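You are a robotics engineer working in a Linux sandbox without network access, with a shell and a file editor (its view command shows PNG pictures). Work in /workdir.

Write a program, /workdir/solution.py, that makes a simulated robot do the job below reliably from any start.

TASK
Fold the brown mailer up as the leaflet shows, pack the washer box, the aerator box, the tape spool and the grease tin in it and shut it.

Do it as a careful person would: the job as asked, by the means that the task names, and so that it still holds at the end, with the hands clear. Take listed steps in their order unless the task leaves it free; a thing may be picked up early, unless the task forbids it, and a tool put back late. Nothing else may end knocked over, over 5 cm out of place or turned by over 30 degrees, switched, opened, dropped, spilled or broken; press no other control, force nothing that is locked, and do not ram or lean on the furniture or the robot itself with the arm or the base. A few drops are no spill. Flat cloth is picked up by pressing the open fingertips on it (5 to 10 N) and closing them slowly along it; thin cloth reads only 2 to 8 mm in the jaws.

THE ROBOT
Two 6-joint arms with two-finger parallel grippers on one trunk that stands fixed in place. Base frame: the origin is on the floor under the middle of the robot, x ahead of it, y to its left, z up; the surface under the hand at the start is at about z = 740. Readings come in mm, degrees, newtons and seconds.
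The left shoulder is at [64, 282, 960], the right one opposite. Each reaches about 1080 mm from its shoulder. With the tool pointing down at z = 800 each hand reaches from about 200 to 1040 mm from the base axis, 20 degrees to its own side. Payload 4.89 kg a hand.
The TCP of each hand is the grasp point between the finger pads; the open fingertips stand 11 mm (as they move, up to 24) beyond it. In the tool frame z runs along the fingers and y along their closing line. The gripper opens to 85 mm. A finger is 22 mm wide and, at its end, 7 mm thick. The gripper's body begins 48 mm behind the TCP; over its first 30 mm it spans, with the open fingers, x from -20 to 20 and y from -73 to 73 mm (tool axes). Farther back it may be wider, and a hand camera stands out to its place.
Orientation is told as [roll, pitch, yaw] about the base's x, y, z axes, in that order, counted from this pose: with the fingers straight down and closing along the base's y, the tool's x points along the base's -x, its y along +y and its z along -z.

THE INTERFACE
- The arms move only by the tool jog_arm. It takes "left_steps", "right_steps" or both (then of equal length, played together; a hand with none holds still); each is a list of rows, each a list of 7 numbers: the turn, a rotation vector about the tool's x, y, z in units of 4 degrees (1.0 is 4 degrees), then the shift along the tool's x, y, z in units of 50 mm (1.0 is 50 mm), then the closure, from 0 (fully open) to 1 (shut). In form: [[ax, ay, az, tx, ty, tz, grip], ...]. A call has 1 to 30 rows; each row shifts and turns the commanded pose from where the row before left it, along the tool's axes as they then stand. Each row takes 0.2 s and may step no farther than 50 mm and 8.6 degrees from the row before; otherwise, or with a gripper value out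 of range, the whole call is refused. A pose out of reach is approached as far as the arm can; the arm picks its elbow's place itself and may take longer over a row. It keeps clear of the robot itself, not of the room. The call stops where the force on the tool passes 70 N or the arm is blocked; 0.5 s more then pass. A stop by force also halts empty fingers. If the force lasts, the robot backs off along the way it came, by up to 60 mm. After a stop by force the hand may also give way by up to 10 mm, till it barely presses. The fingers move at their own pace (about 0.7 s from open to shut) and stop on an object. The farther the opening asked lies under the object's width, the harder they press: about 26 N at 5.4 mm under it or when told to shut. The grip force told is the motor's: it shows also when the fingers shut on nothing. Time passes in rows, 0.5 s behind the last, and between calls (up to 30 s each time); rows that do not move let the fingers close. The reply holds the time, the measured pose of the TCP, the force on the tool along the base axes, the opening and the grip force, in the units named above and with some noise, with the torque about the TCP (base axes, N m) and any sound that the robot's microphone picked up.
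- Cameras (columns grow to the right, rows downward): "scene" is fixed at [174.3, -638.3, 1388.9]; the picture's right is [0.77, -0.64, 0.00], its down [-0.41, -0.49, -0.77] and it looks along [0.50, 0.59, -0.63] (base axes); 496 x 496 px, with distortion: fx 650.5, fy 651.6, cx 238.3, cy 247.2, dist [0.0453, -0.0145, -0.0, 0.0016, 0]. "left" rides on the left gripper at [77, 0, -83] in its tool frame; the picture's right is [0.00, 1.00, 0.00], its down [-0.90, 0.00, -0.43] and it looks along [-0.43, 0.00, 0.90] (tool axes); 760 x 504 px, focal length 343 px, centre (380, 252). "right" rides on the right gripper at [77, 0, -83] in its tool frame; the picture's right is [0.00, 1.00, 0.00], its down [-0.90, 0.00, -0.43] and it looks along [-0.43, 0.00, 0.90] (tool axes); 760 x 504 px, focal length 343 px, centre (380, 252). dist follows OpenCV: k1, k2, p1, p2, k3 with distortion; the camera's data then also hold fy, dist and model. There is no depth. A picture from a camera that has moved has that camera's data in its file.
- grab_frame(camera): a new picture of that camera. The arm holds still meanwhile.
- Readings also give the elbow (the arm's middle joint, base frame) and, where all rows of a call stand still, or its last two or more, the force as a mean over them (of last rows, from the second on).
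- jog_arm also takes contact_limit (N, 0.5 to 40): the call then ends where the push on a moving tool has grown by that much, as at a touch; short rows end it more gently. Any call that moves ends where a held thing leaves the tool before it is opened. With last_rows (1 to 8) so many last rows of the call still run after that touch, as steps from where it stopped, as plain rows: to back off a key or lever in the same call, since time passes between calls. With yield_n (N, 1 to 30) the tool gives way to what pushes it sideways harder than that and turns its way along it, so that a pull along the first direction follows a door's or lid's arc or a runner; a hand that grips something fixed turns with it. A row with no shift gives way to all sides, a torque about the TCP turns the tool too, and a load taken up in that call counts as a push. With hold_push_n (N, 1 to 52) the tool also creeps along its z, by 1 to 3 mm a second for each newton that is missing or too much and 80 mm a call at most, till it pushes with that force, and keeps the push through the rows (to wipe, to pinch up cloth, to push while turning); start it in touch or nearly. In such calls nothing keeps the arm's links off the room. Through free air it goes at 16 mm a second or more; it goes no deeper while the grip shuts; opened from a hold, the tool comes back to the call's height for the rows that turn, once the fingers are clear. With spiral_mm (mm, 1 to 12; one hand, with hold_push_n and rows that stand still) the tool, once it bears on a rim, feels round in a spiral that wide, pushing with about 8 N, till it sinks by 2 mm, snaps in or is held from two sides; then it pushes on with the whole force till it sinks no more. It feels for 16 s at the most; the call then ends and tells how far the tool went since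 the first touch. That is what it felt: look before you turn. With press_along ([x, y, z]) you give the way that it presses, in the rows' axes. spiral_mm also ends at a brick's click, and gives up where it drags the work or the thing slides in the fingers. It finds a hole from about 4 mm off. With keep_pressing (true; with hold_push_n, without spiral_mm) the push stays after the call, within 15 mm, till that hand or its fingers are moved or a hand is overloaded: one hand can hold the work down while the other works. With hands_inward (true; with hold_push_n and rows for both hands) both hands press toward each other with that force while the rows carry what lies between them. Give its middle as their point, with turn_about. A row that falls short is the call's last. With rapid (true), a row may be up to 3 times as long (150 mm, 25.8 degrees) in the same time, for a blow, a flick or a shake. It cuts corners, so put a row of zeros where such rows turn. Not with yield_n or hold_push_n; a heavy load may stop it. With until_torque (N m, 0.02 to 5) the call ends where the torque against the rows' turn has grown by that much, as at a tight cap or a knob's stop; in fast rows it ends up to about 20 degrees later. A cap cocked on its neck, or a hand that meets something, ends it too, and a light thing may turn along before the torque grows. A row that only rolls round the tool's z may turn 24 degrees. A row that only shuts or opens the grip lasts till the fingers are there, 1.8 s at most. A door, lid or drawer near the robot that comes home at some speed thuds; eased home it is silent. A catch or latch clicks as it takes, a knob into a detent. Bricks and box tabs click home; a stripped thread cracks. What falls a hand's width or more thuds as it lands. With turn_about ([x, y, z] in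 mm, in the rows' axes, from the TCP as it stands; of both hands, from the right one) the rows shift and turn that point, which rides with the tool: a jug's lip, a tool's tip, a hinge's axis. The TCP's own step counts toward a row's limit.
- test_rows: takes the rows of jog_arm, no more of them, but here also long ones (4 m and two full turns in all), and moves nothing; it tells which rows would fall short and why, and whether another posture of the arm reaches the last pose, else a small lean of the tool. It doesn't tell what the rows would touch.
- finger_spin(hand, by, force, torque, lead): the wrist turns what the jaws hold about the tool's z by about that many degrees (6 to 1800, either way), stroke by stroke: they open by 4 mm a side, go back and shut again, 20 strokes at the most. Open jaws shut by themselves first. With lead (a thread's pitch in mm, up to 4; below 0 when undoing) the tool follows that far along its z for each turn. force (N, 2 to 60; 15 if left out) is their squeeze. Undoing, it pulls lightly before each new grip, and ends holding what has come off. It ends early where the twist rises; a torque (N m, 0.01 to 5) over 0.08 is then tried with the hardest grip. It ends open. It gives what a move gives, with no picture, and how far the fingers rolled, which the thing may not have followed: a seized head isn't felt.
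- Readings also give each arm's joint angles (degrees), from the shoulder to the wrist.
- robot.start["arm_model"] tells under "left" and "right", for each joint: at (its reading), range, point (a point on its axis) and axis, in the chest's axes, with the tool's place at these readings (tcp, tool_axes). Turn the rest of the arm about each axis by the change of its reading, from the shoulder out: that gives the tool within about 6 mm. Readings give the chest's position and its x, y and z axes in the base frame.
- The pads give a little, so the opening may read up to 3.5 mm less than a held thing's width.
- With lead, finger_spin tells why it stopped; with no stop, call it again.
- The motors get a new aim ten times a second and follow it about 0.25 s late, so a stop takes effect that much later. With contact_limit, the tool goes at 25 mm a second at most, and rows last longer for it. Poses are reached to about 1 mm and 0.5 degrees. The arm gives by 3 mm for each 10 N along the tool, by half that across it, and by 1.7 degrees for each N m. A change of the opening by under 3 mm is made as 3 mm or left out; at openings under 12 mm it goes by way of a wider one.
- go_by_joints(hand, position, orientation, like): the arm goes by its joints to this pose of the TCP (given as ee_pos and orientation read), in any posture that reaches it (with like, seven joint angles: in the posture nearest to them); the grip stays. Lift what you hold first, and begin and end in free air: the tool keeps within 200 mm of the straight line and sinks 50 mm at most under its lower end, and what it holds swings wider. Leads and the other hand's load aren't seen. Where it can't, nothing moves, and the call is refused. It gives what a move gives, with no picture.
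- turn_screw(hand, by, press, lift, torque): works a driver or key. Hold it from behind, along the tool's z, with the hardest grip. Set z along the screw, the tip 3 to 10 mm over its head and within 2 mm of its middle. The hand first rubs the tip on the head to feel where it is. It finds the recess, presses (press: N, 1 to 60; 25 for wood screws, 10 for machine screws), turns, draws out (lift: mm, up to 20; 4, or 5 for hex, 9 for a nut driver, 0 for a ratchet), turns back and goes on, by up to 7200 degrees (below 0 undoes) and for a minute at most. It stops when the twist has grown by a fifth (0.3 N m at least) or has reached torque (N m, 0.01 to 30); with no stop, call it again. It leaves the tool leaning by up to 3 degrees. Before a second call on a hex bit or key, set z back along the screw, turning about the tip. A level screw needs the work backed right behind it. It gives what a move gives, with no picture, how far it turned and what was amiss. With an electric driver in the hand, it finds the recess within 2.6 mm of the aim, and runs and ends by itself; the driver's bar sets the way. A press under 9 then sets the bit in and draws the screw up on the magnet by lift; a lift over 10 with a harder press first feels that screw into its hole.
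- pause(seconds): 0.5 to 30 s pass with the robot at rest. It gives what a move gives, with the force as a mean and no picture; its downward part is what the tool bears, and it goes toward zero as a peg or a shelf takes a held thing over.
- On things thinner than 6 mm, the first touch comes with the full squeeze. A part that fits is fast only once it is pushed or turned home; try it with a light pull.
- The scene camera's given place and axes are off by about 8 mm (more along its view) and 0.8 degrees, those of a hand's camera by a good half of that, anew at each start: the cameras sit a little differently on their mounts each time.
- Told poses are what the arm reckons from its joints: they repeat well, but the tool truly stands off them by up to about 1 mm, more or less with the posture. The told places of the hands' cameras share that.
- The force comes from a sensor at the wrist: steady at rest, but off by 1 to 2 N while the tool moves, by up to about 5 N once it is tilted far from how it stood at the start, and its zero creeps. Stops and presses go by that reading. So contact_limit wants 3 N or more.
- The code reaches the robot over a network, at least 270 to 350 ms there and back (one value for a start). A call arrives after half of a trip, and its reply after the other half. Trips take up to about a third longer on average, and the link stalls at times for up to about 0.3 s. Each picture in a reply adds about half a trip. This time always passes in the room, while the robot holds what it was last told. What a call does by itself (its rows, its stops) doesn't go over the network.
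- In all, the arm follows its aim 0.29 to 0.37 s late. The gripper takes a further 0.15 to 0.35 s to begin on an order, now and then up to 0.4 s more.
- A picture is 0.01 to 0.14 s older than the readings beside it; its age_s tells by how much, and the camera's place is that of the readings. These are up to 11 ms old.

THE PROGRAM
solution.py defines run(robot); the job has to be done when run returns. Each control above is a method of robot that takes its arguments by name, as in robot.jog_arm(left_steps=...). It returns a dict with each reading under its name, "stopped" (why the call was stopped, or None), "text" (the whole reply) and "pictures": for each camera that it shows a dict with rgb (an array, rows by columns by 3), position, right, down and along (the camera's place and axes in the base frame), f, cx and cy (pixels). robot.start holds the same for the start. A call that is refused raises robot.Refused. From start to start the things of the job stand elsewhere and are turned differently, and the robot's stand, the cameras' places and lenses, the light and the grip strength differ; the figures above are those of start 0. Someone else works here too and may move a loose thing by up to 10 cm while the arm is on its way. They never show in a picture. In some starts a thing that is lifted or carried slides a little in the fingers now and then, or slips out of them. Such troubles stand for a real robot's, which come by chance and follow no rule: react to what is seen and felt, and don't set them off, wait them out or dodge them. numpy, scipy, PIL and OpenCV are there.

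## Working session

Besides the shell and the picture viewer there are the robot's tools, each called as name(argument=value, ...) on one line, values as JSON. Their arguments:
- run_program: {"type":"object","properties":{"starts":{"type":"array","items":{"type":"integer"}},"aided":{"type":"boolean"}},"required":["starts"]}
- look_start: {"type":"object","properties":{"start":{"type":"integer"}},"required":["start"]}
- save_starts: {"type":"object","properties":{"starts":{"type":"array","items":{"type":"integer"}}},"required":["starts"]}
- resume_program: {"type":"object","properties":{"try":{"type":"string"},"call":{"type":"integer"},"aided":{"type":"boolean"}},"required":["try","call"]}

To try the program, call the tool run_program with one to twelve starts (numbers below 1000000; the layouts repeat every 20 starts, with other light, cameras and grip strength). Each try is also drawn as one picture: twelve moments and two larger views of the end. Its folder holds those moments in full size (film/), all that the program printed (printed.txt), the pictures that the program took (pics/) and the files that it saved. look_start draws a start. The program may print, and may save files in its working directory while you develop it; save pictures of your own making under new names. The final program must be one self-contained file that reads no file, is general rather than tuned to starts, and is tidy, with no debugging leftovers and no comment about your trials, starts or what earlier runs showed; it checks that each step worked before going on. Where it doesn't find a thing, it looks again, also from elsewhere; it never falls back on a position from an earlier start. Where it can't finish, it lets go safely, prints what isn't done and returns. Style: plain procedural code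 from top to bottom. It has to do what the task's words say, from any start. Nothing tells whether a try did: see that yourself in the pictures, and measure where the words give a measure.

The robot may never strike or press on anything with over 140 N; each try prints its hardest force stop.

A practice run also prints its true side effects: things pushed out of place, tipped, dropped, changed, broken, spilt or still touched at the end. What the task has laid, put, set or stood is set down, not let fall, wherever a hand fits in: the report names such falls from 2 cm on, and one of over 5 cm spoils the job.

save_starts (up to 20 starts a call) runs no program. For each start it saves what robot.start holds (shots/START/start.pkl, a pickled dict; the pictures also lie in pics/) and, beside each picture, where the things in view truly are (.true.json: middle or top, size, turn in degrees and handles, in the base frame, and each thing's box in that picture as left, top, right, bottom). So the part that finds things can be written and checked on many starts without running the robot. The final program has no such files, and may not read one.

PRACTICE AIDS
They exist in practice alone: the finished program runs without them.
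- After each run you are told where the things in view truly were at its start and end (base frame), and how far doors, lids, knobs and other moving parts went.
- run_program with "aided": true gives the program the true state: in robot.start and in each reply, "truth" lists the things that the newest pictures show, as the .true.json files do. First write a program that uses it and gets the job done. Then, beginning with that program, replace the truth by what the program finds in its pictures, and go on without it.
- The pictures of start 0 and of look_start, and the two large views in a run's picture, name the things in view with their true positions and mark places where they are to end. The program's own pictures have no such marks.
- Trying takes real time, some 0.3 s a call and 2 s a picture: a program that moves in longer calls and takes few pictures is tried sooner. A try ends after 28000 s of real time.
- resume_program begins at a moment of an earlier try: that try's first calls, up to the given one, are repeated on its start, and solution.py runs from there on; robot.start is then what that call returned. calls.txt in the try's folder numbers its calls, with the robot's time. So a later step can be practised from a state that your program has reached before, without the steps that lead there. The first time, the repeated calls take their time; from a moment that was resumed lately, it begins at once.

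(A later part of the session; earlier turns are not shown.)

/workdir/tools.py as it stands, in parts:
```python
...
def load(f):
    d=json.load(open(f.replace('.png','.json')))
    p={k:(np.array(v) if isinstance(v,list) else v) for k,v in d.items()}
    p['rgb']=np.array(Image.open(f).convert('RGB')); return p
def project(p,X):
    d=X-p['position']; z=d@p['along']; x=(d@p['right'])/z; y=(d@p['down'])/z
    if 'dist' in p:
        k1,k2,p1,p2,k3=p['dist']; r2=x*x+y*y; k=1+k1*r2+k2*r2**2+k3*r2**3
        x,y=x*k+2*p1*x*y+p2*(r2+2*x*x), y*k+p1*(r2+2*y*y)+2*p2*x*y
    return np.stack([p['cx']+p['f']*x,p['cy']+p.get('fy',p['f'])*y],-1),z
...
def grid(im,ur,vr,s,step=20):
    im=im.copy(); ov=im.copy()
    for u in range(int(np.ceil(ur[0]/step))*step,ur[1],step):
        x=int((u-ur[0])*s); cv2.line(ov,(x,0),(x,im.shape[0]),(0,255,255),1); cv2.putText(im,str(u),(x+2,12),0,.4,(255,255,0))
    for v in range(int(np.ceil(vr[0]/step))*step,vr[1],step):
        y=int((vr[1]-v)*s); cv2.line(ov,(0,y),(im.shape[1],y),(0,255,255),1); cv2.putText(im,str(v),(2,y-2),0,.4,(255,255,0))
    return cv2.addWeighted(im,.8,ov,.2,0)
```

View /workdir/v/a.png

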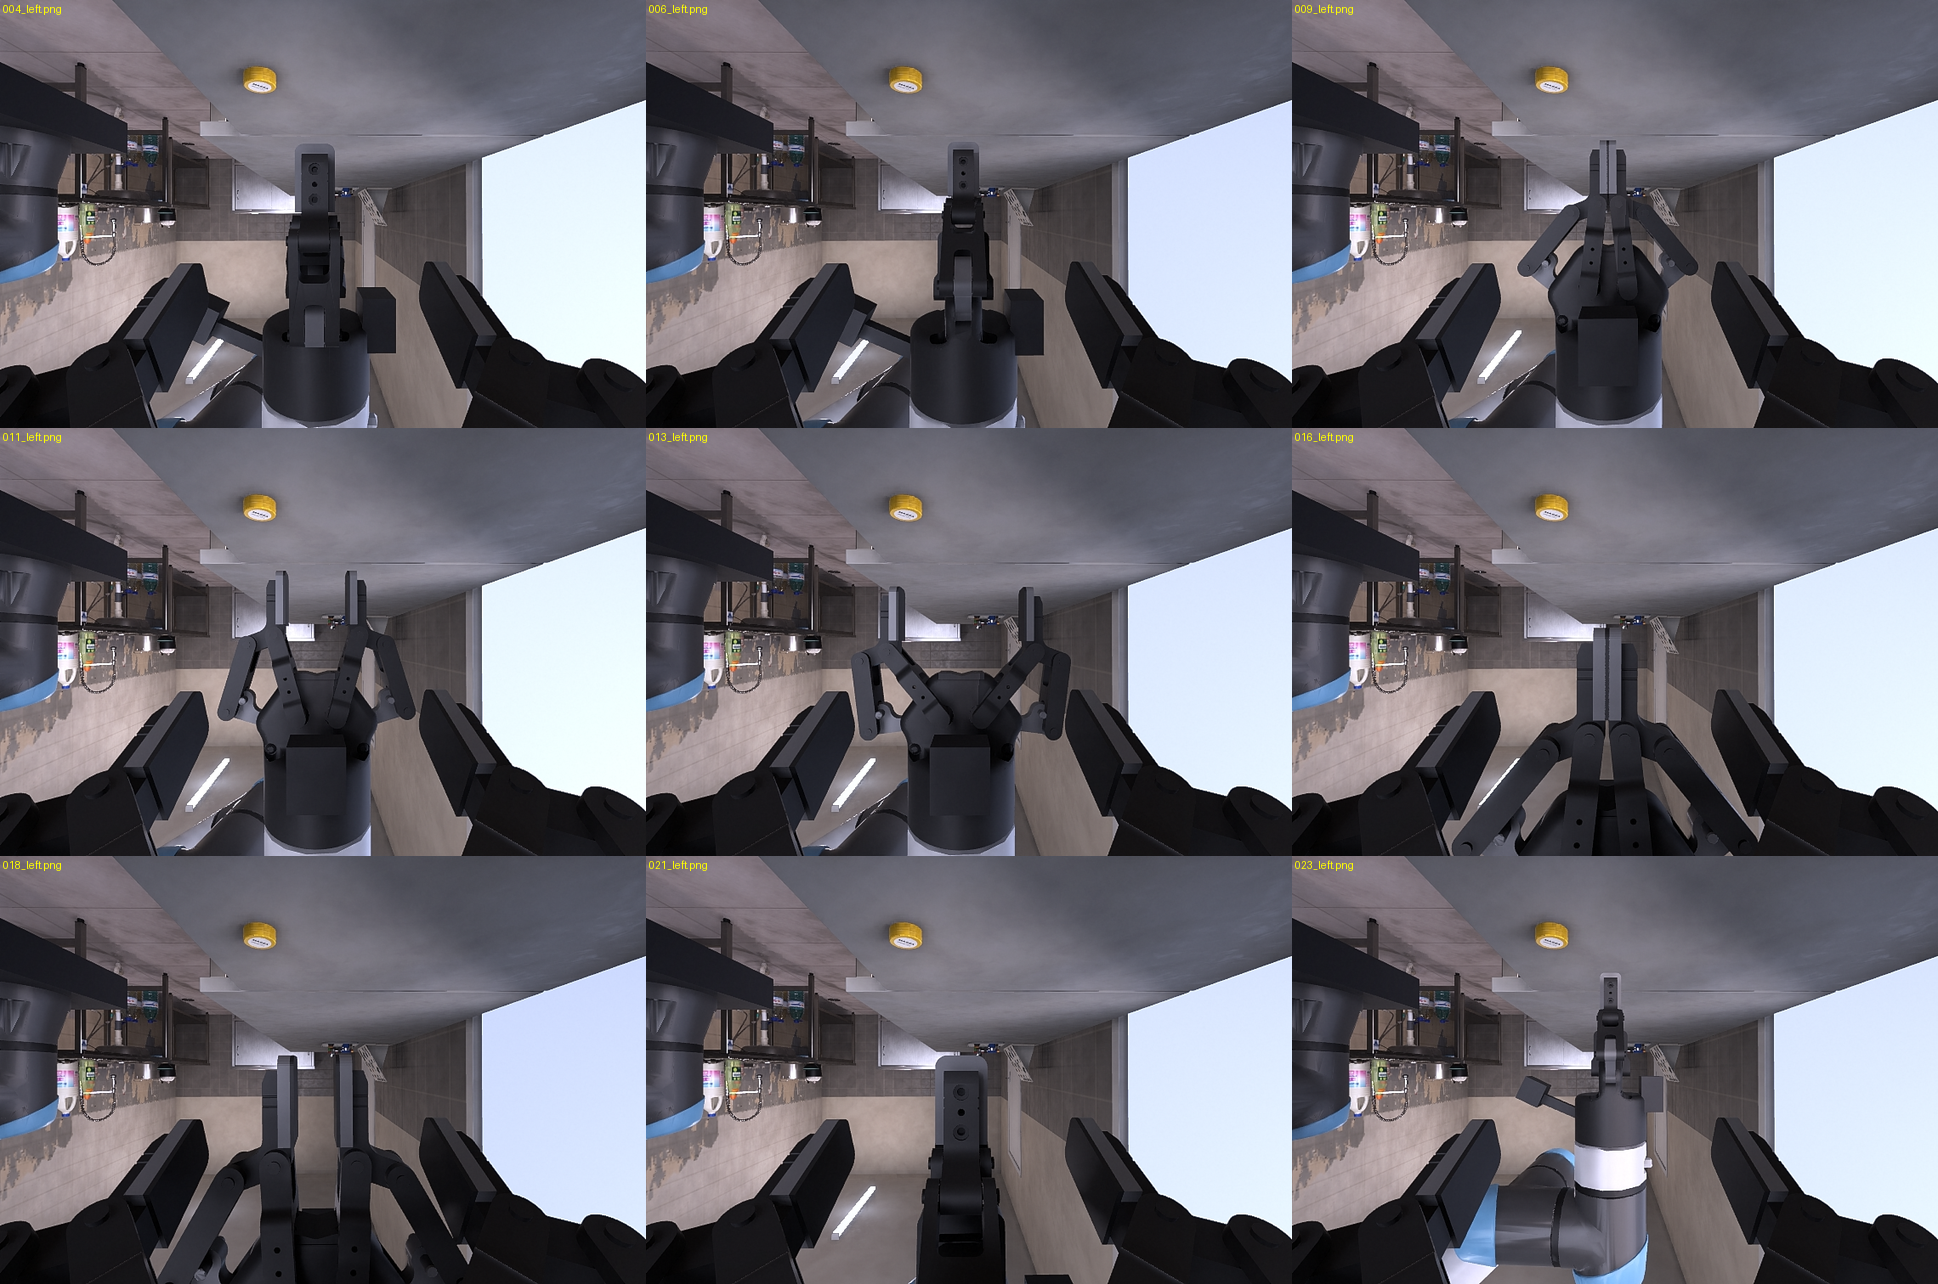

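```bash
cd /workdir && cat > g1.py <<'EOF'
from tools import *
def side(f,c,s,ur,vr):
    p=load(f)
    u=np.arange(ur[0],ur[1],1/s); v=np.arange(vr[1],vr[0],-1/s); U,V=np.meshgrid(u,v)
    X=np.stack([c[0]+U,c[1]+0*U,c[2]+V],-1); px,d=project(p,X)
    im=cv2.remap(p['rgb'],px[...,0].astype('f4')-.5,px[...,1].astype('f4')-.5,cv2.INTER_CUBIC)
    im=(255*(im/255.)**.55).astype('u1')
    return grid(im,ur,vr,s,10 if s>4 else 20)
d='runs/004_start14/pics/'
a=np.hstack([side(d+'016_left.png',(560,-70,945.5),5,(-70,70),(-30,70)),side(d+'021_left.png',(560,-70,945.5),5,(-40,40),(-30,70)),side(d+'018_left.png',(560,-70,945.5),5,(-50,50),(-30,70))])
b=np.hstack([side(d+'009_left.png',(560,-151,899.7),2.5,(-90,90),(-30,170)),side(d+'013_left.png',(559.3,-149.5,899.8),2.5,(-90,90),(-30,170)),side(d+'023_left.png',(561.2,-250.2,849.4),2.5,(-140,140),(-30,170))])
Image.fromarray(np.vstack([a,b])).save('v/a.png')
EOF
python3 g1.py
```

```text
(no output)
```

View /workdir/v/a.png

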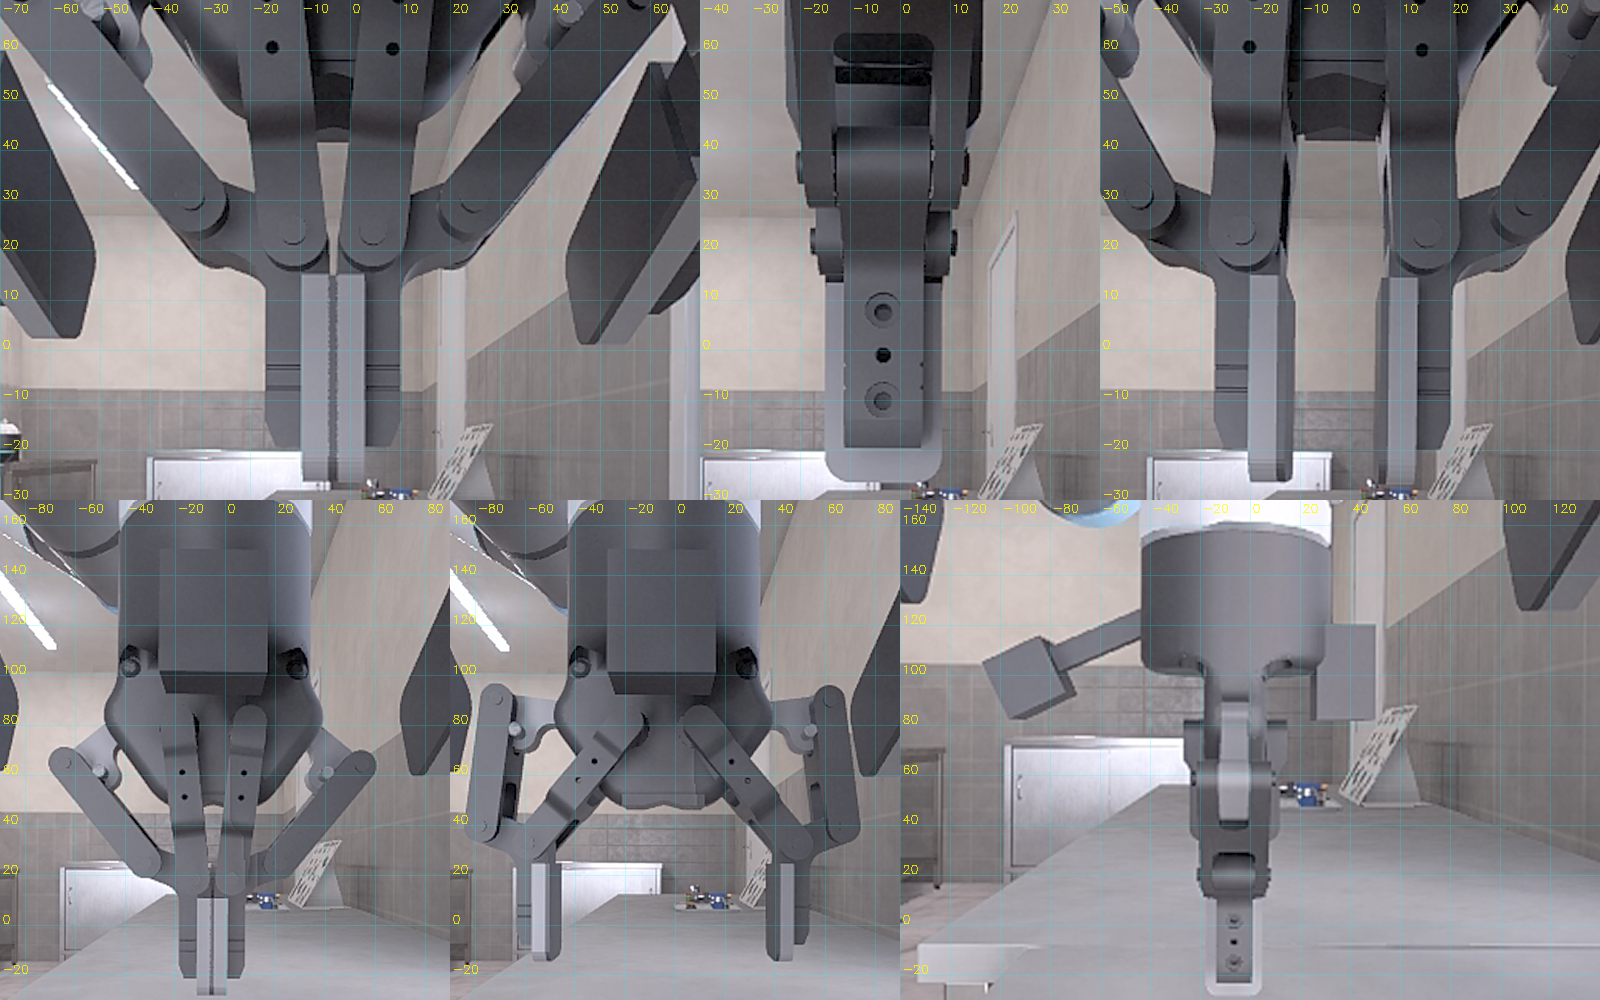

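```bash
cd /workdir && cat > lib1.py <<'EOF'
import numpy as np, cv2, pickle, time
from scipy.spatial.transform import Rotation as Rot
R0 = np.diag([-1.0, 1.0, -1.0])
S = {}
HANDS = ('left', 'right')
def unit(v):
    v = np.asarray(v, float); return v / np.linalg.norm(v)
def rot(axis, deg):
    return Rot.from_rotvec(unit(axis) * np.radians(deg)).as_matrix()
def sind(a): return np.sin(np.radians(a))
def cosd(a): return np.cos(np.radians(a))
def ori_to_R(o):
    return Rot.from_euler('xyz', o, degrees=True).as_matrix() @ R0
def R_to_ori(R):
    return Rot.from_matrix(R @ R0.T).as_euler('xyz', degrees=True)
def frame(z, x):
    z = unit(z); x = np.asarray(x, float); x = unit(x - z * (x @ z))
    return np.column_stack([x, np.cross(z, x), z])
def tiplen(g):
    return float(np.interp(85 * (1 - g), [0, 10, 21, 43, 64, 75, 85], [23.7, 24.0, 23.9, 21.9, 17.9, 14.6, 10.7]))
def init(robot):
    S['robot'] = robot; S['last'] = robot.start; S['truth'] = {}
    note(robot.start)
    S['cmd'] = {h: pose(h) for h in HANDS}
    S['grip'] = {h: float(np.clip(1 - robot.start[h + '_opening'] / 85, 0, 1)) for h in HANDS}
    for h in HANDS:
        if S['grip'][h] > .94: S['grip'][h] = 1.0
    set_box()
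def note(r):
    if 'left_ee_pos' in r: S['last'] = r
    S['seen'] = [t['name'] for t in r.get('truth', [])]
    for t in r.get('truth', []): S['truth'][t['name']] = t
def set_box():
    m = S['truth']['brown mailer']; yaw = m['yaw']
    S['o'] = np.array([m['centre'][0], m['centre'][1], 740.]); S['A'] = rot([0, 0, 1], yaw)
def pose(h):
    r = S['last']; return np.array(r[h + '_ee_pos'], float), ori_to_R(r[h + '_orientation'])
def seg(p0, Ra, p1, Rb, g, n):
    w = Rot.from_matrix(Ra.T @ Rb).as_rotvec() / n
    return [(p0 + (p1 - p0) * (i + 1) / n, Ra @ Rot.from_rotvec(w * (i + 1)).as_matrix(), g) for i in range(n)]
def nrows(p0, Ra, p1, Rb, step, turn):
    a = np.degrees(Rot.from_matrix(Ra.T @ Rb).magnitude())
    return int(max(1, np.ceil(np.linalg.norm(p1 - p0) / step - 1e-6), np.ceil(a / turn - 1e-6)))
def play(paths, **kw):
    n = max(len(p) for p in paths.values())
    paths = {h: p + [p[-1]] * (n - len(p)) for h, p in paths.items()}
    for i in range(0, n, 30):
        args = {}
        for h, path in paths.items():
            p0, Ra = S['cmd'][h]; rows = []
            for p, R, g in path[i:i + 30]:
                rows.append([float(x) for x in (*(Rot.from_matrix(Ra.T @ R).as_rotvec(degrees=True) / 4), *(Ra.T @ (p - p0) / 50), g)])
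                p0, Ra = p, R
            args[h + '_steps'] = rows; S['cmd'][h] = (p0, Ra); S['grip'][h] = g
        r = S['robot'].jog_arm(**args, **kw); note(r)
        if r['stopped']:
            if 'as much as was asked' not in r['stopped']: print('STOP', r['stopped'][:200])
            for h in paths: S['cmd'][h] = pose(h)
            break
        extra = [l for l in r['text'].split('\n') if l.split(':')[0] not in KNOWN and 'joints allow' not in l]
        if extra: print('   NOTE', extra)
    return r
KNOWN = ['time', 'chest position', 'chest axes'] + [h + '_' + k for h in HANDS for k in ('ee_pos', 'orientation', 'ft_force', 'ft_torque', 'opening', 'finger_force', 'joint angles', 'elbow')]
def plan(h, way, step=40, turn=8):
    """way: (tip in box frame, R in box frame or None, grip or None)"""
    p0, Ra = S['cmd'][h]; g = S['grip'][h]; out = []
    for w in way:
        tip, R, gg = (list(w) + [None, None])[:3]
        g = g if gg is None else gg
        Rb = Ra if R is None else S['A'] @ R
        p1 = S['o'] + S['A'] @ np.asarray(tip, float) - Rb[:, 2] * tiplen(g)
        out += seg(p0, Ra, p1, Rb, g, nrows(p0, Ra, p1, Rb, step, turn)); p0, Ra = p1, Rb
    return out
def go(h, *way, step=40, turn=8, still=0, **kw):
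    p = plan(h, way, step, turn)
    return play({h: p + [p[-1]] * still}, **kw)
def go2(lw, rw, step=40, turn=8, **kw):
    return play({'left': plan('left', lw, step, turn), 'right': plan('right', rw, step, turn)}, **kw)
def tip(h, cmd=False):
    p, R = S['cmd'][h] if cmd else pose(h)
    return S['A'].T @ (p + R[:, 2] * tiplen(S['grip'][h]) - S['o'])
def force(h): return S['A'].T @ np.array(S['last'][h + '_ft_force'])
def by(h, d, **kw): return go(h, (tip(h, True) + np.array(d, float),), **kw)
def grip(h, g):
    p, R = S['cmd'][h]; return play({h: [(p, R, g)]})
def grab(cam):
    r = S['robot'].grab_frame(camera=cam); note(r)
    return r['pictures'][cam]
def angles():
    out = []
    for n in S['seen']:
        t = S['truth'][n]
        if 'now' in t and abs(t['now']) >= 1: out.append(''.join(w[0] for w in n.split()[2:]).upper() + '=%d' % t['now'])
    m = S['truth']['brown mailer']
    return ' '.join(sorted(out)) + ' | box %d %d %d y%d t%d' % (*m['centre'], m['yaw'], m['tilt'])
def pr(tag, *hs):
    s = '%5.1f %s ' % (S['last']['time'], tag)
    for h in hs: s += '%s[%.1f %.1f %.1f] F[%.1f %.1f %.1f] ' % (h[0], *tip(h), *force(h))
    print(s + angles())
EOF
cat > e3.py <<'EOF'
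def run(robot):
    init(robot)
    RL = frame([sind(30), 0, -cosd(30)], [0, -1, 0])
    RR = frame([-sind(0), 0, -cosd(0)], [1, 0, 0])
    go2([([-50, 20, 60], RL, 1)], [([55, -132, 60], RR, 1)])
    go2([([-50, 20, 12], RL, 1)], [([55, -135, 5], RR, 1)])
    by('left', [0, 0, -10], step=2, contact_limit=3); pr('touch', 'left')
    by('left', [0, 0, -6], step=2, still=2); pr('press', 'left')
    by('right', [0, 0, -8], step=1.5, contact_limit=3); pr('touch', 'right')
    by('right', [0, 14, 0], step=1, contact_limit=3); pr('edge', 'right')
    t0 = tip('right')
    by('right', [0, 1, 0], still=2); pr('push', 'right')
    grab('scene')
    t1 = tip('right', True)
    def arc(a, dr=0):
        return (np.array([0, -57, 3]) + rot([1, 0, 0], -a) @ (t1 + [0, 7 + dr, 0] - [0, -57, 3]) - [0, 7, 0],)
    for a in [2, 5, 10, 15, 20, 25, 30, 40]:
        go('right', arc(a), step=1.5, still=2); pr('arc %d' % a, 'right')
    grab('scene'); grab('left')
    by('right', [0, -30, 0], step=4); pr('rel', 'right')
    grab('scene'); grab('left')
EOF
cat lib1.py e3.py > solution.py
```

```text
(no output)
```

run_program(starts=[14], aided=true)

```text
start 14: the program ran to its end; ended at 38 s after 21 calls; force stops 0; side effects: parcel is still touched; picture: runs/005_start14/film.png
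truly, at the start (base frame, mm): brown mailer middle [521.0, 36.0, 741.0], turned -84.0 degrees; washer box middle [528.0, 307.0, 749.0], turned -152.0 degrees; brown mailer inside top [525.0, 37.0, 743.0], turned -84.0 degrees; aerator box middle [674.0, -140.0, 749.0], turned -18.0 degrees; tape spool middle [753.0, 242.0, 748.0], turned -133.0 degrees; grease tin middle [483.0, -329.0, 748.0], turned -41.0 degrees; brown mailer right inner wall middle [541.0, -152.0, 741.0], turned to 0.0 degrees (shut 90.0, open 0.0); brown mailer right wall top middle [537.0, -118.0, 741.0], turned to 0.0 degrees (shut 90.0, open 0.0); brown mailer right outer wall middle [534.0, -83.0, 741.0], turned to -0.0 degrees (shut 90.0, open 0.0); brown mailer right front ear middle [446.0, -82.0, 741.0], turned to -0.0 degrees (shut 90.0, open 0.0); brown mailer right back ear middle [619.0, -64.0, 741.0], turned to 0.0 degrees (shut 90.0, open 0.0); brown mailer right lid wing middle [705.0, -45.0, 741.0], turned to 0.0 degrees (shut 90.0, open 0.0); brown mailer front wall middle [433.0, 27.0, 741.0], turned to 0.0 degrees (shut 90.0, open 0.0); brown mailer left lid wing middle [683.0, 155.0, 741.0], turned to 0.0 degrees (shut 90.0, open 0.0); brown mailer left inner wall middle [500.0, 224.0, 741.0], turned to 0.0 degrees (shut 90.0, open 0.0); brown mailer back wall middle [608.0, 46.0, 741.0], turned to -0.0 degrees (shut 90.0, open 0.0)
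truly, at the end (base frame, mm): brown mailer middle [521.0, 36.0, 741.0], turned -84.0 degrees; brown mailer inside top [525.0, 37.0, 743.0], turned -84.0 degrees; aerator box middle [674.0, -140.0, 749.0], turned -18.0 degrees; tape spool middle [753.0, 242.0, 748.0], turned -133.0 degrees; grease tin middle [483.0, -329.0, 748.0], turned -41.0 degrees; brown mailer left outer wall middle [508.0, 156.0, 742.0], turned to 0.0 degrees (shut 90.0, open 0.0); brown mailer left back ear middle [595.0, 155.0, 742.0], turned to 0.0 degrees (shut 90.0, open 0.0); brown mailer back wall middle [608.0, 46.0, 741.0], turned to 0.0 degrees (shut 90.0, open 0.0); brown mailer left wall top middle [504.0, 190.0, 742.0], turned to -0.0 degrees (shut 90.0, open 0.0); brown mailer front wall middle [433.0, 27.0, 741.0], turned to 0.0 degrees (shut 90.0, open 0.0); brown mailer right front ear middle [446.0, -82.0, 742.0], turned to -0.0 degrees (shut 90.0, open 0.0); brown mailer left front ear middle [423.0, 136.0, 742.0], turned to 0.0 degrees (shut 90.0, open 0.0); brown mailer left inner wall middle [500.0, 224.0, 742.0], turned to -0.0 degrees (shut 90.0, open 0.0); brown mailer left lid wing middle [683.0, 155.0, 741.0], turned to 0.0 degrees (shut 90.0, open 0.0); brown mailer lid middle [694.0, 55.0, 741.0], turned to -0.0 degrees (shut 90.0, open 0.0); brown mailer right outer wall middle [534.0, -83.0, 741.0], turned to -0.0 degrees (shut 90.0, open 0.0)
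truly, parts that move: brown mailer right inner wall turns from 90 (shut) to 0 (open) degrees: 0 at the start, 0 to 0 on the way, 0 at the end; brown mailer right wall top turns from 90 (shut) to 0 (open) degrees: 0 at the start, 0 to 0 on the way, -0 at the end; brown mailer right outer wall turns from 90 (shut) to 0 (open) degrees: -0 at the start, -0 to -0 on the way, -0 at the end; brown mailer right front ear turns from 90 (shut) to 0 (open) degrees: -0 at the start, -0 to -0 on the way, -0 at the end; brown mailer right back ear turns from 90 (shut) to 0 (open) degrees: 0 at the start, 0 to 0 on the way, 0 at the end; brown mailer right lid wing turns from 90 (shut) to 0 (open) degrees: 0 at the start, 0 to 0 on the way, 0 at the end; brown mailer front wall turns from 90 (shut) to 0 (open) degrees: 0 at the start, 0 to 0 on the way, 0 at the end; brown mailer left lid wing turns from 90 (shut) to 0 (open) degrees: 0 at the start, 0 to 0 on the way, 0 at the end
  6.6 touch l[-50.2 19.3 5.1] F[0.3 1.0 -1.7]  | box 521 36 741 y-84 t0
   NOTE ['left_mean force: [-1.44, 0.09, 9.93]', 'right_mean force: [0.28, -0.49, -0.04]']
  8.6 press l[-50.3 19.5 3.9] F[0.1 -1.5 10.3]  | box 521 36 741 y-84 t0
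 10.8 touch r[54.4 -135.7 -0.1] F[0.7 0.7 0.2]  | box 521 36 741 y-84 t0
 13.3 edge r[55.3 -129.0 0.1] F[0.3 0.4 0.2]  | box 521 36 741 y-84 t0
   NOTE ['left_mean force: [0.99, -0.04, -1.22]', 'right_mean force: [0.11, 0.47, 0.65]']
 14.9 push r[54.5 -128.5 0.2] F[-0.3 0.0 0.7]  | box 521 36 741 y-84 t0
   NOTE ['left_mean force: [1.0, -0.07, -1.24]', 'right_mean force: [0.48, -0.08, 0.55]']
 17.1 arc 2 r[54.4 -128.5 2.3] F[-0.0 0.6 0.2]  | box 521 36 741 y-84 t0
   NOTE ['left_mean force: [0.98, -0.09, -1.21]', 'right_mean force: [0.28, -1.21, -0.32]']
 19.1 arc 5 r[54.4 -128.7 4.9] F[1.2 0.1 -0.2]  | box 521 36 741 y-84 t0
   NOTE ['left_mean force: [0.95, -0.08, -1.19]', 'right_mean force: [-0.15, -0.09, -0.61]']
 21.3 arc 10 r[55.1 -127.7 11.1] F[0.0 0.2 -0.6]  | box 521 36 741 y-84 t0
   NOTE ['left_mean force: [0.9, -0.12, -1.22]', 'right_mean force: [-0.09, -0.38, 0.13]']
 23.4 arc 15 r[54.5 -127.2 16.5] F[0.6 -0.4 0.2]  | box 521 36 741 y-84 t0
   NOTE ['left_mean force: [1.0, -0.01, -1.23]', 'right_mean force: [0.35, -0.33, -0.12]']
 25.6 arc 20 r[54.6 -125.3 21.8] F[0.5 0.1 0.0]  | box 521 36 741 y-84 t0
   NOTE ['left_mean force: [0.95, -0.08, -1.26]', 'right_mean force: [0.34, -0.46, -0.61]']
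 27.8 arc 25 r[54.6 -123.8 27.3] F[0.5 -0.1 -0.4]  | box 521 36 741 y-84 t0
   NOTE ['left_mean force: [0.84, 0.0, -1.22]', 'right_mean force: [0.59, -1.35, 0.26]']
 29.9 arc 30 r[54.9 -121.4 32.3] F[1.2 0.6 0.1]  | box 521 36 741 y-84 t0
   NOTE ['left_mean force: [0.83, 0.01, -1.22]', 'right_mean force: [-0.17, -0.3, -1.03]']
 32.9 arc 40 r[54.1 -115.1 42.4] F[0.2 -0.2 -1.3]  | box 521 36 741 y-84 t0
 36.5 rel r[54.7 -144.7 42.3] F[0.3 0.9 0.8]  | box 521 36 741 y-84 t0
```

```bash
cd /workdir && sed -i "s/'joint angles', 'elbow')\]/'joint angles', 'elbow', 'mean force')]/" lib1.py && cat >> lib1.py <<'EOF'
def press(h, n, along=(0, 0, -1), rows=4):
    p, R = S['cmd'][h]
    r = play({h: [(p, R, S['grip'][h])] * rows}, hold_push_n=n, keep_pressing=True, press_along=[float(x) for x in R.T @ S['A'] @ unit(along)])
    return r
def sync(h):
    S['cmd'][h] = pose(h)
EOF
cat > e3.py <<'EOF'
def run(robot):
    init(robot)
    RL = frame([sind(20), 0, -cosd(20)], [0, -1, 0])
    RR = frame([-sind(0), 0, -cosd(0)], [1, 0, 0])
    go2([([-50, 20, 60], RL, 1)], [([55, -135, 60], RR, 1)])
    go2([([-50, 20, 7], RL, 1)], [([55, -135, 5], RR, 1)])
    press('left', 20); pr('press', 'left')
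    by('right', [0, 0, -8], step=1.5, contact_limit=3); pr('touch', 'right', 'left')
    by('right', [0, 14, 0], step=1, contact_limit=3); pr('edge', 'right', 'left')
    by('right', [0, 1, 0], still=2); pr('push', 'right')
    by('right', [0, 1, 0], still=2); pr('push', 'right')
    grab('scene')
    t1 = tip('right', True)
    def arc(a, dr=0):
        return (np.array([0, -57, 3]) + rot([1, 0, 0], -a) @ (t1 + [0, 7 + dr, 0] - [0, -57, 3]) - [0, 7, 0],)
    for a in [2, 5, 10, 15, 20, 25, 30, 40, 50]:
        go('right', arc(a), step=1.5, still=2); pr('arc %d' % a, 'right')
    grab('scene'); grab('left')
    by('right', [0, -30, 0], step=4); pr('rel', 'right')
    grab('scene'); grab('left')
EOF
cat lib1.py e3.py > solution.py
```

```text
(no output)
```

run_program(starts=[14], aided=true)

```text
start 14: the program ran to its end; ended at 39 s after 22 calls; force stops 0; side effects: parcel is still touched; picture: runs/006_start14/film.png
truly, at the start (base frame, mm): brown mailer middle [521.0, 36.0, 741.0], turned -84.0 degrees; washer box middle [528.0, 307.0, 749.0], turned -152.0 degrees; brown mailer inside top [525.0, 37.0, 743.0], turned -84.0 degrees; aerator box middle [674.0, -140.0, 749.0], turned -18.0 degrees; tape spool middle [753.0, 242.0, 748.0], turned -133.0 degrees; grease tin middle [483.0, -329.0, 748.0], turned -41.0 degrees; brown mailer right inner wall middle [541.0, -152.0, 741.0], turned to 0.0 degrees (shut 90.0, open 0.0); brown mailer right wall top middle [537.0, -118.0, 741.0], turned to 0.0 degrees (shut 90.0, open 0.0); brown mailer right outer wall middle [534.0, -83.0, 741.0], turned to -0.0 degrees (shut 90.0, open 0.0); brown mailer right front ear middle [446.0, -82.0, 741.0], turned to -0.0 degrees (shut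 90.0, open 0.0); brown mailer right back ear middle [619.0, -64.0, 741.0], turned to 0.0 degrees (shut 90.0, open 0.0); brown mailer right lid wing middle [705.0, -45.0, 741.0], turned to 0.0 degrees (shut 90.0, open 0.0); brown mailer front wall middle [433.0, 27.0, 741.0], turned to 0.0 degrees (shut 90.0, open 0.0); brown mailer left lid wing middle [683.0, 155.0, 741.0], turned to 0.0 degrees (shut 90.0, open 0.0); brown mailer left inner wall middle [500.0, 224.0, 741.0], turned to 0.0 degrees (shut 90.0, open 0.0); brown mailer back wall middle [608.0, 46.0, 741.0], turned to -0.0 degrees (shut 90.0, open 0.0)
truly, at the end (base frame, mm): brown mailer middle [521.0, 36.0, 741.0], turned -84.0 degrees; brown mailer inside top [525.0, 37.0, 743.0], turned -84.0 degrees; aerator box middle [674.0, -140.0, 749.0], turned -18.0 degrees; tape spool middle [753.0, 242.0, 748.0], turned -133.0 degrees; grease tin middle [483.0, -329.0, 748.0], turned -41.0 degrees; brown mailer left outer wall middle [508.0, 155.0, 741.0], turned to 0.0 degrees (shut 90.0, open 0.0); brown mailer left back ear middle [596.0, 155.0, 742.0], turned to 0.0 degrees (shut 90.0, open 0.0); brown mailer back wall middle [609.0, 46.0, 741.0], turned to 0.0 degrees (shut 90.0, open 0.0); brown mailer left wall top middle [505.0, 190.0, 742.0], turned to -0.0 degrees (shut 90.0, open 0.0); brown mailer front wall middle [434.0, 27.0, 742.0], turned to 0.0 degrees (shut 90.0, open 0.0); brown mailer right front ear middle [447.0, -82.0, 742.0], turned to -0.0 degrees (shut 90.0, open 0.0); brown mailer left front ear middle [423.0, 136.0, 742.0], turned to 0.0 degrees (shut 90.0, open 0.0); brown mailer left inner wall middle [501.0, 224.0, 742.0], turned to -0.0 degrees (shut 90.0, open 0.0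); brown mailer left lid wing middle [684.0, 154.0, 741.0], turned to 0.0 degrees (shut 90.0, open 0.0); brown mailer lid middle [695.0, 55.0, 742.0], turned to -0.0 degrees (shut 90.0, open 0.0); brown mailer right outer wall middle [534.0, -83.0, 742.0], turned to 0.0 degrees (shut 90.0, open 0.0)
truly, parts that move: brown mailer right inner wall turns from 90 (shut) to 0 (open) degrees: 0 at the start, 0 to 0 on the way, 0 at the end; brown mailer right wall top turns from 90 (shut) to 0 (open) degrees: 0 at the start, 0 to 0 on the way, 0 at the end; brown mailer right outer wall turns from 90 (shut) to 0 (open) degrees: -0 at the start, -0 to -0 on the way, 0 at the end; brown mailer right front ear turns from 90 (shut) to 0 (open) degrees: -0 at the start, -0 to -0 on the way, -0 at the end; brown mailer right back ear turns from 90 (shut) to 0 (open) degrees: 0 at the start, 0 to 0 on the way, 0 at the end; brown mailer right lid wing turns from 90 (shut) to 0 (open) degrees: 0 at the start, 0 to 0 on the way, 0 at the end; brown mailer front wall turns from 90 (shut) to 0 (open) degrees: 0 at the start, 0 to 0 on the way, 0 at the end; brown mailer left lid wing turns from 90 (shut) to 0 (open) degrees: 0 at the start, 0 to 0 on the way, 0 at the end
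   NOTE ['left_still pressing with: 20']
  6.4 press l[-49.6 19.8 3.3] F[-1.4 -4.8 18.9]  | box 521 36 741 y-84 t0
  8.6 touch r[54.9 -136.1 -0.1] F[0.2 0.2 -0.1] l[-49.6 19.8 3.3] F[-1.5 -4.4 19.0]  | box 521 36 741 y-84 t0
 10.5 edge r[55.3 -133.7 0.3] F[0.5 0.9 -0.1] l[-49.6 19.9 3.3] F[-1.2 -4.0 18.4]  | box 521 36 741 y-84 t0
   NOTE ['left_still pressing with: 20']
 12.0 push r[54.9 -132.8 0.1] F[0.5 0.5 0.0]  | box 521 36 741 y-84 t0
   NOTE ['left_still pressing with: 20']
 13.7 push r[54.6 -131.8 0.1] F[0.3 0.2 1.8]  | box 521 36 741 y-84 t0
   NOTE ['left_still pressing with: 20']
 15.9 arc 2 r[55.2 -131.4 2.5] F[0.1 0.6 0.7]  | box 521 36 741 y-84 t0
   NOTE ['left_still pressing with: 20']
 17.9 arc 5 r[54.7 -131.6 5.3] F[-0.2 0.1 0.0]  | box 521 36 741 y-84 t0
   NOTE ['left_still pressing with: 20']
 20.1 arc 10 r[54.5 -131.0 11.7] F[0.0 0.0 -0.4]  | box 521 36 741 y-84 t0
   NOTE ['left_still pressing with: 20']
 22.2 arc 15 r[55.0 -129.8 17.6] F[0.0 0.0 0.5]  | box 521 36 741 y-84 t0
   NOTE ['left_still pressing with: 20']
 24.4 arc 20 r[55.2 -128.3 23.5] F[0.3 0.4 -0.5]  | box 521 36 741 y-84 t0
   NOTE ['left_still pressing with: 20']
 26.6 arc 25 r[55.0 -126.6 29.0] F[0.5 0.1 -0.5]  | box 521 36 741 y-84 t0
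   NOTE ['left_still pressing with: 20']
 28.7 arc 30 r[55.3 -124.4 34.0] F[1.0 -0.2 0.0]  | box 521 36 741 y-84 t0
   NOTE ['left_still pressing with: 20']
 31.7 arc 40 r[54.9 -117.6 44.2] F[0.5 -0.1 0.1]  | box 521 36 741 y-84 t0
   NOTE ['left_still pressing with: 20']
 34.7 arc 50 r[55.0 -109.4 52.7] F[0.5 0.5 -0.7]  | box 521 36 741 y-84 t0
   NOTE ['left_still pressing with: 20']
 38.2 rel r[54.3 -138.9 52.8] F[0.9 0.7 0.3]  | box 521 36 741 y-84 t0
```

```bash
cd /workdir && sed -i "s/'elbow', 'mean force')\]/'elbow', 'mean force', 'still pressing with')]/" lib1.py && cat > e3.py <<'EOF'
def run(robot):
    init(robot)
    RL = frame([sind(20), 0, -cosd(20)], [0, -1, 0])
    RR = frame([-sind(0), 0, -cosd(0)], [1, 0, 0])
    go2([([-50, 20, 60], RL, 1)], [([55, -135, 60], RR, 1)])
    go2([([-50, 20, 7], RL, 1)], [([55, -135, 5], RR, 1)])
    press('left', 20); pr('press', 'left')
    by('right', [0, 0, -8], step=1.5, contact_limit=3); pr('touch', 'right', 'left')
    by('right', [0, 0, .5]); by('right', [0, 4, 0], step=1)
    for i in range(8):
        by('right', [0, 1, 0], still=2); pr('push', 'right')
        if force('right')[1] < -5: break
    grab('scene')
    t1 = tip('right', True)
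    def arc(a, dr=0):
        return (np.array([0, -57, 3]) + rot([1, 0, 0], -a) @ (t1 + [0, 7 + dr, 0] - [0, -57, 3]) - [0, 7, 0],)
    for a in [2, 5, 10, 15, 20, 25, 30, 40, 50]:
        go('right', arc(a), step=1.5, still=2); pr('arc %d' % a, 'right')
    grab('scene'); grab('left')
    by('right', [0, -30, 0], step=4); pr('rel', 'right')
    grab('scene'); grab('left')
EOF
cat lib1.py e3.py > solution.py
```

```text
(no output)
```

run_program(starts=[14], aided=true)

```text
start 14: the program ran to its end; ended at 50 s after 29 calls; force stops 0; side effects: parcel is still touched; picture: runs/007_start14/film.png
truly, at the start (base frame, mm): brown mailer middle [521.0, 36.0, 741.0], turned -84.0 degrees; washer box middle [528.0, 307.0, 749.0], turned -152.0 degrees; brown mailer inside top [525.0, 37.0, 743.0], turned -84.0 degrees; aerator box middle [674.0, -140.0, 749.0], turned -18.0 degrees; tape spool middle [753.0, 242.0, 748.0], turned -133.0 degrees; grease tin middle [483.0, -329.0, 748.0], turned -41.0 degrees; brown mailer right inner wall middle [541.0, -152.0, 741.0], turned to 0.0 degrees (shut 90.0, open 0.0); brown mailer right wall top middle [537.0, -118.0, 741.0], turned to 0.0 degrees (shut 90.0, open 0.0); brown mailer right outer wall middle [534.0, -83.0, 741.0], turned to -0.0 degrees (shut 90.0, open 0.0); brown mailer right front ear middle [446.0, -82.0, 741.0], turned to -0.0 degrees (shut 90.0, open 0.0); brown mailer right back ear middle [619.0, -64.0, 741.0], turned to 0.0 degrees (shut 90.0, open 0.0); brown mailer right lid wing middle [705.0, -45.0, 741.0], turned to 0.0 degrees (shut 90.0, open 0.0); brown mailer front wall middle [433.0, 27.0, 741.0], turned to 0.0 degrees (shut 90.0, open 0.0); brown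 mailer left lid wing middle [683.0, 155.0, 741.0], turned to 0.0 degrees (shut 90.0, open 0.0); brown mailer left inner wall middle [500.0, 224.0, 741.0], turned to 0.0 degrees (shut 90.0, open 0.0); brown mailer back wall middle [608.0, 46.0, 741.0], turned to -0.0 degrees (shut 90.0, open 0.0)
truly, at the end (base frame, mm): brown mailer middle [522.0, 36.0, 741.0], turned -84.0 degrees; brown mailer inside top [526.0, 37.0, 743.0], turned -84.0 degrees; aerator box middle [674.0, -140.0, 749.0], turned -18.0 degrees; tape spool middle [753.0, 242.0, 748.0], turned -133.0 degrees; grease tin middle [483.0, -329.0, 748.0], turned -41.0 degrees; brown mailer left outer wall middle [508.0, 155.0, 741.0], turned to 0.0 degrees (shut 90.0, open 0.0); brown mailer left back ear middle [595.0, 155.0, 742.0], turned to 0.0 degrees (shut 90.0, open 0.0); brown mailer back wall middle [609.0, 46.0, 741.0], turned to 0.0 degrees (shut 90.0, open 0.0); brown mailer front wall middle [434.0, 26.0, 742.0], turned to 0.6 degrees (shut 90.0, open 0.0); brown mailer right front ear middle [448.0, -83.0, 742.0], turned to -0.0 degrees (shut 90.0, open 0.0); brown mailer left wall top middle [504.0, 190.0, 742.0], turned to -0.0 degrees (shut 90.0, open 0.0); brown mailer left front ear middle [423.0, 136.0, 742.0], turned to 0.0 degrees (shut 90.0, open 0.0); brown mailer left inner wall middle [501.0, 224.0, 742.0], turned to -0.0 degrees (shut 90.0, open 0.0); brown mailer left lid wing middle [684.0, 155.0, 741.0], turned to 0.0 degrees (shut 90.0, open 0.0); brown mailer right outer wall middle [535.0, -83.0, 742.0], turned to 0.0 degrees (shut 90.0, open 0.0); brown mailer lid middle [695.0, 56.0, 742.0], turned to -0.0 degrees (shut 90.0, open 0.0)
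truly, parts that move: brown mailer right inner wall turns from 90 (shut) to 0 (open) degrees: 0 at the start, 0 to 0 on the way, 0 at the end; brown mailer right wall top turns from 90 (shut) to 0 (open) degrees: 0 at the start, 0 to 0 on the way, -0 at the end; brown mailer right outer wall turns from 90 (shut) to 0 (open) degrees: -0 at the start, -0 to -0 on the way, 0 at the end; brown mailer right front ear turns from 90 (shut) to 0 (open) degrees: -0 at the start, -0 to -0 on the way, -0 at the end; brown mailer right back ear turns from 90 (shut) to 0 (open) degrees: 0 at the start, 0 to 0 on the way, 0 at the end; brown mailer right lid wing turns from 90 (shut) to 0 (open) degrees: 0 at the start, 0 to 0 on the way, 0 at the end; brown mailer front wall turns from 90 (shut) to 0 (open) degrees: 0 at the start, 0 to 4.9 on the way, 0.6 at the end; brown mailer left lid wing turns from 90 (shut) to 0 (open) degrees: 0 at the start, 0 to 0 on the way, 0 at the end
  6.4 press l[-50.2 19.9 3.2] F[-1.3 -4.8 19.0]  | box 521 36 741 y-84 t0
  8.5 touch r[55.1 -136.2 -0.1] F[0.5 0.6 -0.3] l[-50.2 20.0 3.2] F[-1.5 -4.3 19.2]  | box 521 36 741 y-84 t0
 13.1 push r[55.0 -130.8 1.0] F[0.7 0.3 0.2]  | box 521 36 741 y-84 t0
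 14.6 push r[55.0 -129.6 0.4] F[-0.4 -0.4 0.1]  | box 521 36 741 y-84 t0
 16.2 push r[55.0 -128.7 0.4] F[-0.4 -0.3 0.1]  | box 521 36 741 y-84 t0
 17.8 push r[54.8 -127.4 0.7] F[-0.6 0.3 -0.2]  | box 521 36 741 y-84 t0
 19.3 push r[55.5 -126.9 0.8] F[-0.3 -0.2 0.2]  | box 521 36 741 y-84 t0
 20.9 push r[55.0 -126.1 -0.1] F[-0.1 -0.2 0.9]  | box 521 36 741 y-84 t0
 22.5 push r[55.1 -125.2 0.1] F[0.7 -2.4 0.7]  | box 521 36 741 y-84 t0
 24.1 push r[55.3 -124.9 0.1] F[1.4 -3.3 0.9]  | box 521 36 741 y-84 t0
 26.3 arc 2 r[55.4 -124.7 2.1] F[0.8 -3.7 0.0] FW=2 | box 521 36 741 y-84 t0
 28.4 arc 5 r[55.5 -124.2 5.5] F[2.1 -3.1 -1.1] FW=4 | box 521 36 741 y-84 t0
 30.6 arc 10 r[54.8 -123.0 10.9] F[1.0 -0.5 0.5]  | box 521 36 741 y-84 t0
 32.8 arc 15 r[55.3 -122.2 15.8] F[-0.2 -1.5 0.2]  | box 522 36 741 y-84 t0
 34.9 arc 20 r[55.5 -121.4 20.9] F[0.1 0.9 -0.3]  | box 522 36 741 y-84 t0
 37.1 arc 25 r[55.3 -119.0 26.4] F[0.1 0.5 0.4]  | box 522 36 741 y-84 t0
 39.3 arc 30 r[54.8 -117.0 30.7] F[0.2 -0.1 0.3]  | box 522 36 741 y-84 t0
 42.2 arc 40 r[54.7 -111.2 39.6] F[0.3 0.2 -0.3]  | box 522 36 741 y-84 t0
 45.2 arc 50 r[54.6 -103.7 48.1] F[0.7 -0.1 -0.2]  | box 522 36 741 y-84 t0
 48.7 rel r[54.8 -134.0 47.8] F[0.6 0.3 -0.4]  | box 522 36 741 y-84 t0
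```

```bash
cd /workdir && cat > e3.py <<'EOF'
def run(robot):
    init(robot)
    RL = frame([sind(20), 0, -cosd(20)], [0, -1, 0])
    RR = frame([-sind(0), 0, -cosd(0)], [1, 0, 0])
    go2([([-50, 30, 60], RL, 1)], [([55, -135, 60], RR, 1)])
    go2([([-50, 30, 7], RL, 1)], [([55, -133, 4], RR, 1)])
    press('left', 25); pr('press', 'left')
    by('right', [0, 0, -8], step=1.5, contact_limit=3); pr('touch', 'right', 'left')
    by('right', [0, 8, 0], step=1)
    for i in range(8):
        by('right', [0, 1.5, 0], still=2); pr('push', 'right')
        if force('right')[1] < -8: break
    grab('scene')
    t1 = tip('right', True)
    def arc(a, dr=0):
        return (np.array([0, -57, 3]) + rot([1, 0, 0], -a) @ (t1 + [0, 7 + dr, 0] - [0, -57, 3]) - [0, 7, 0],)
    for a in [5, 10, 15, 20, 25, 30, 40, 50]:
        go('right', arc(a), step=1.5, still=2); pr('arc %d' % a, 'right')
    grab('scene'); grab('left')
    by('right', [0, -30, 0], step=4); pr('rel', 'right')
    grab('scene'); grab('left')
EOF
cat lib1.py e3.py > solution.py
```

```text
(no output)
```

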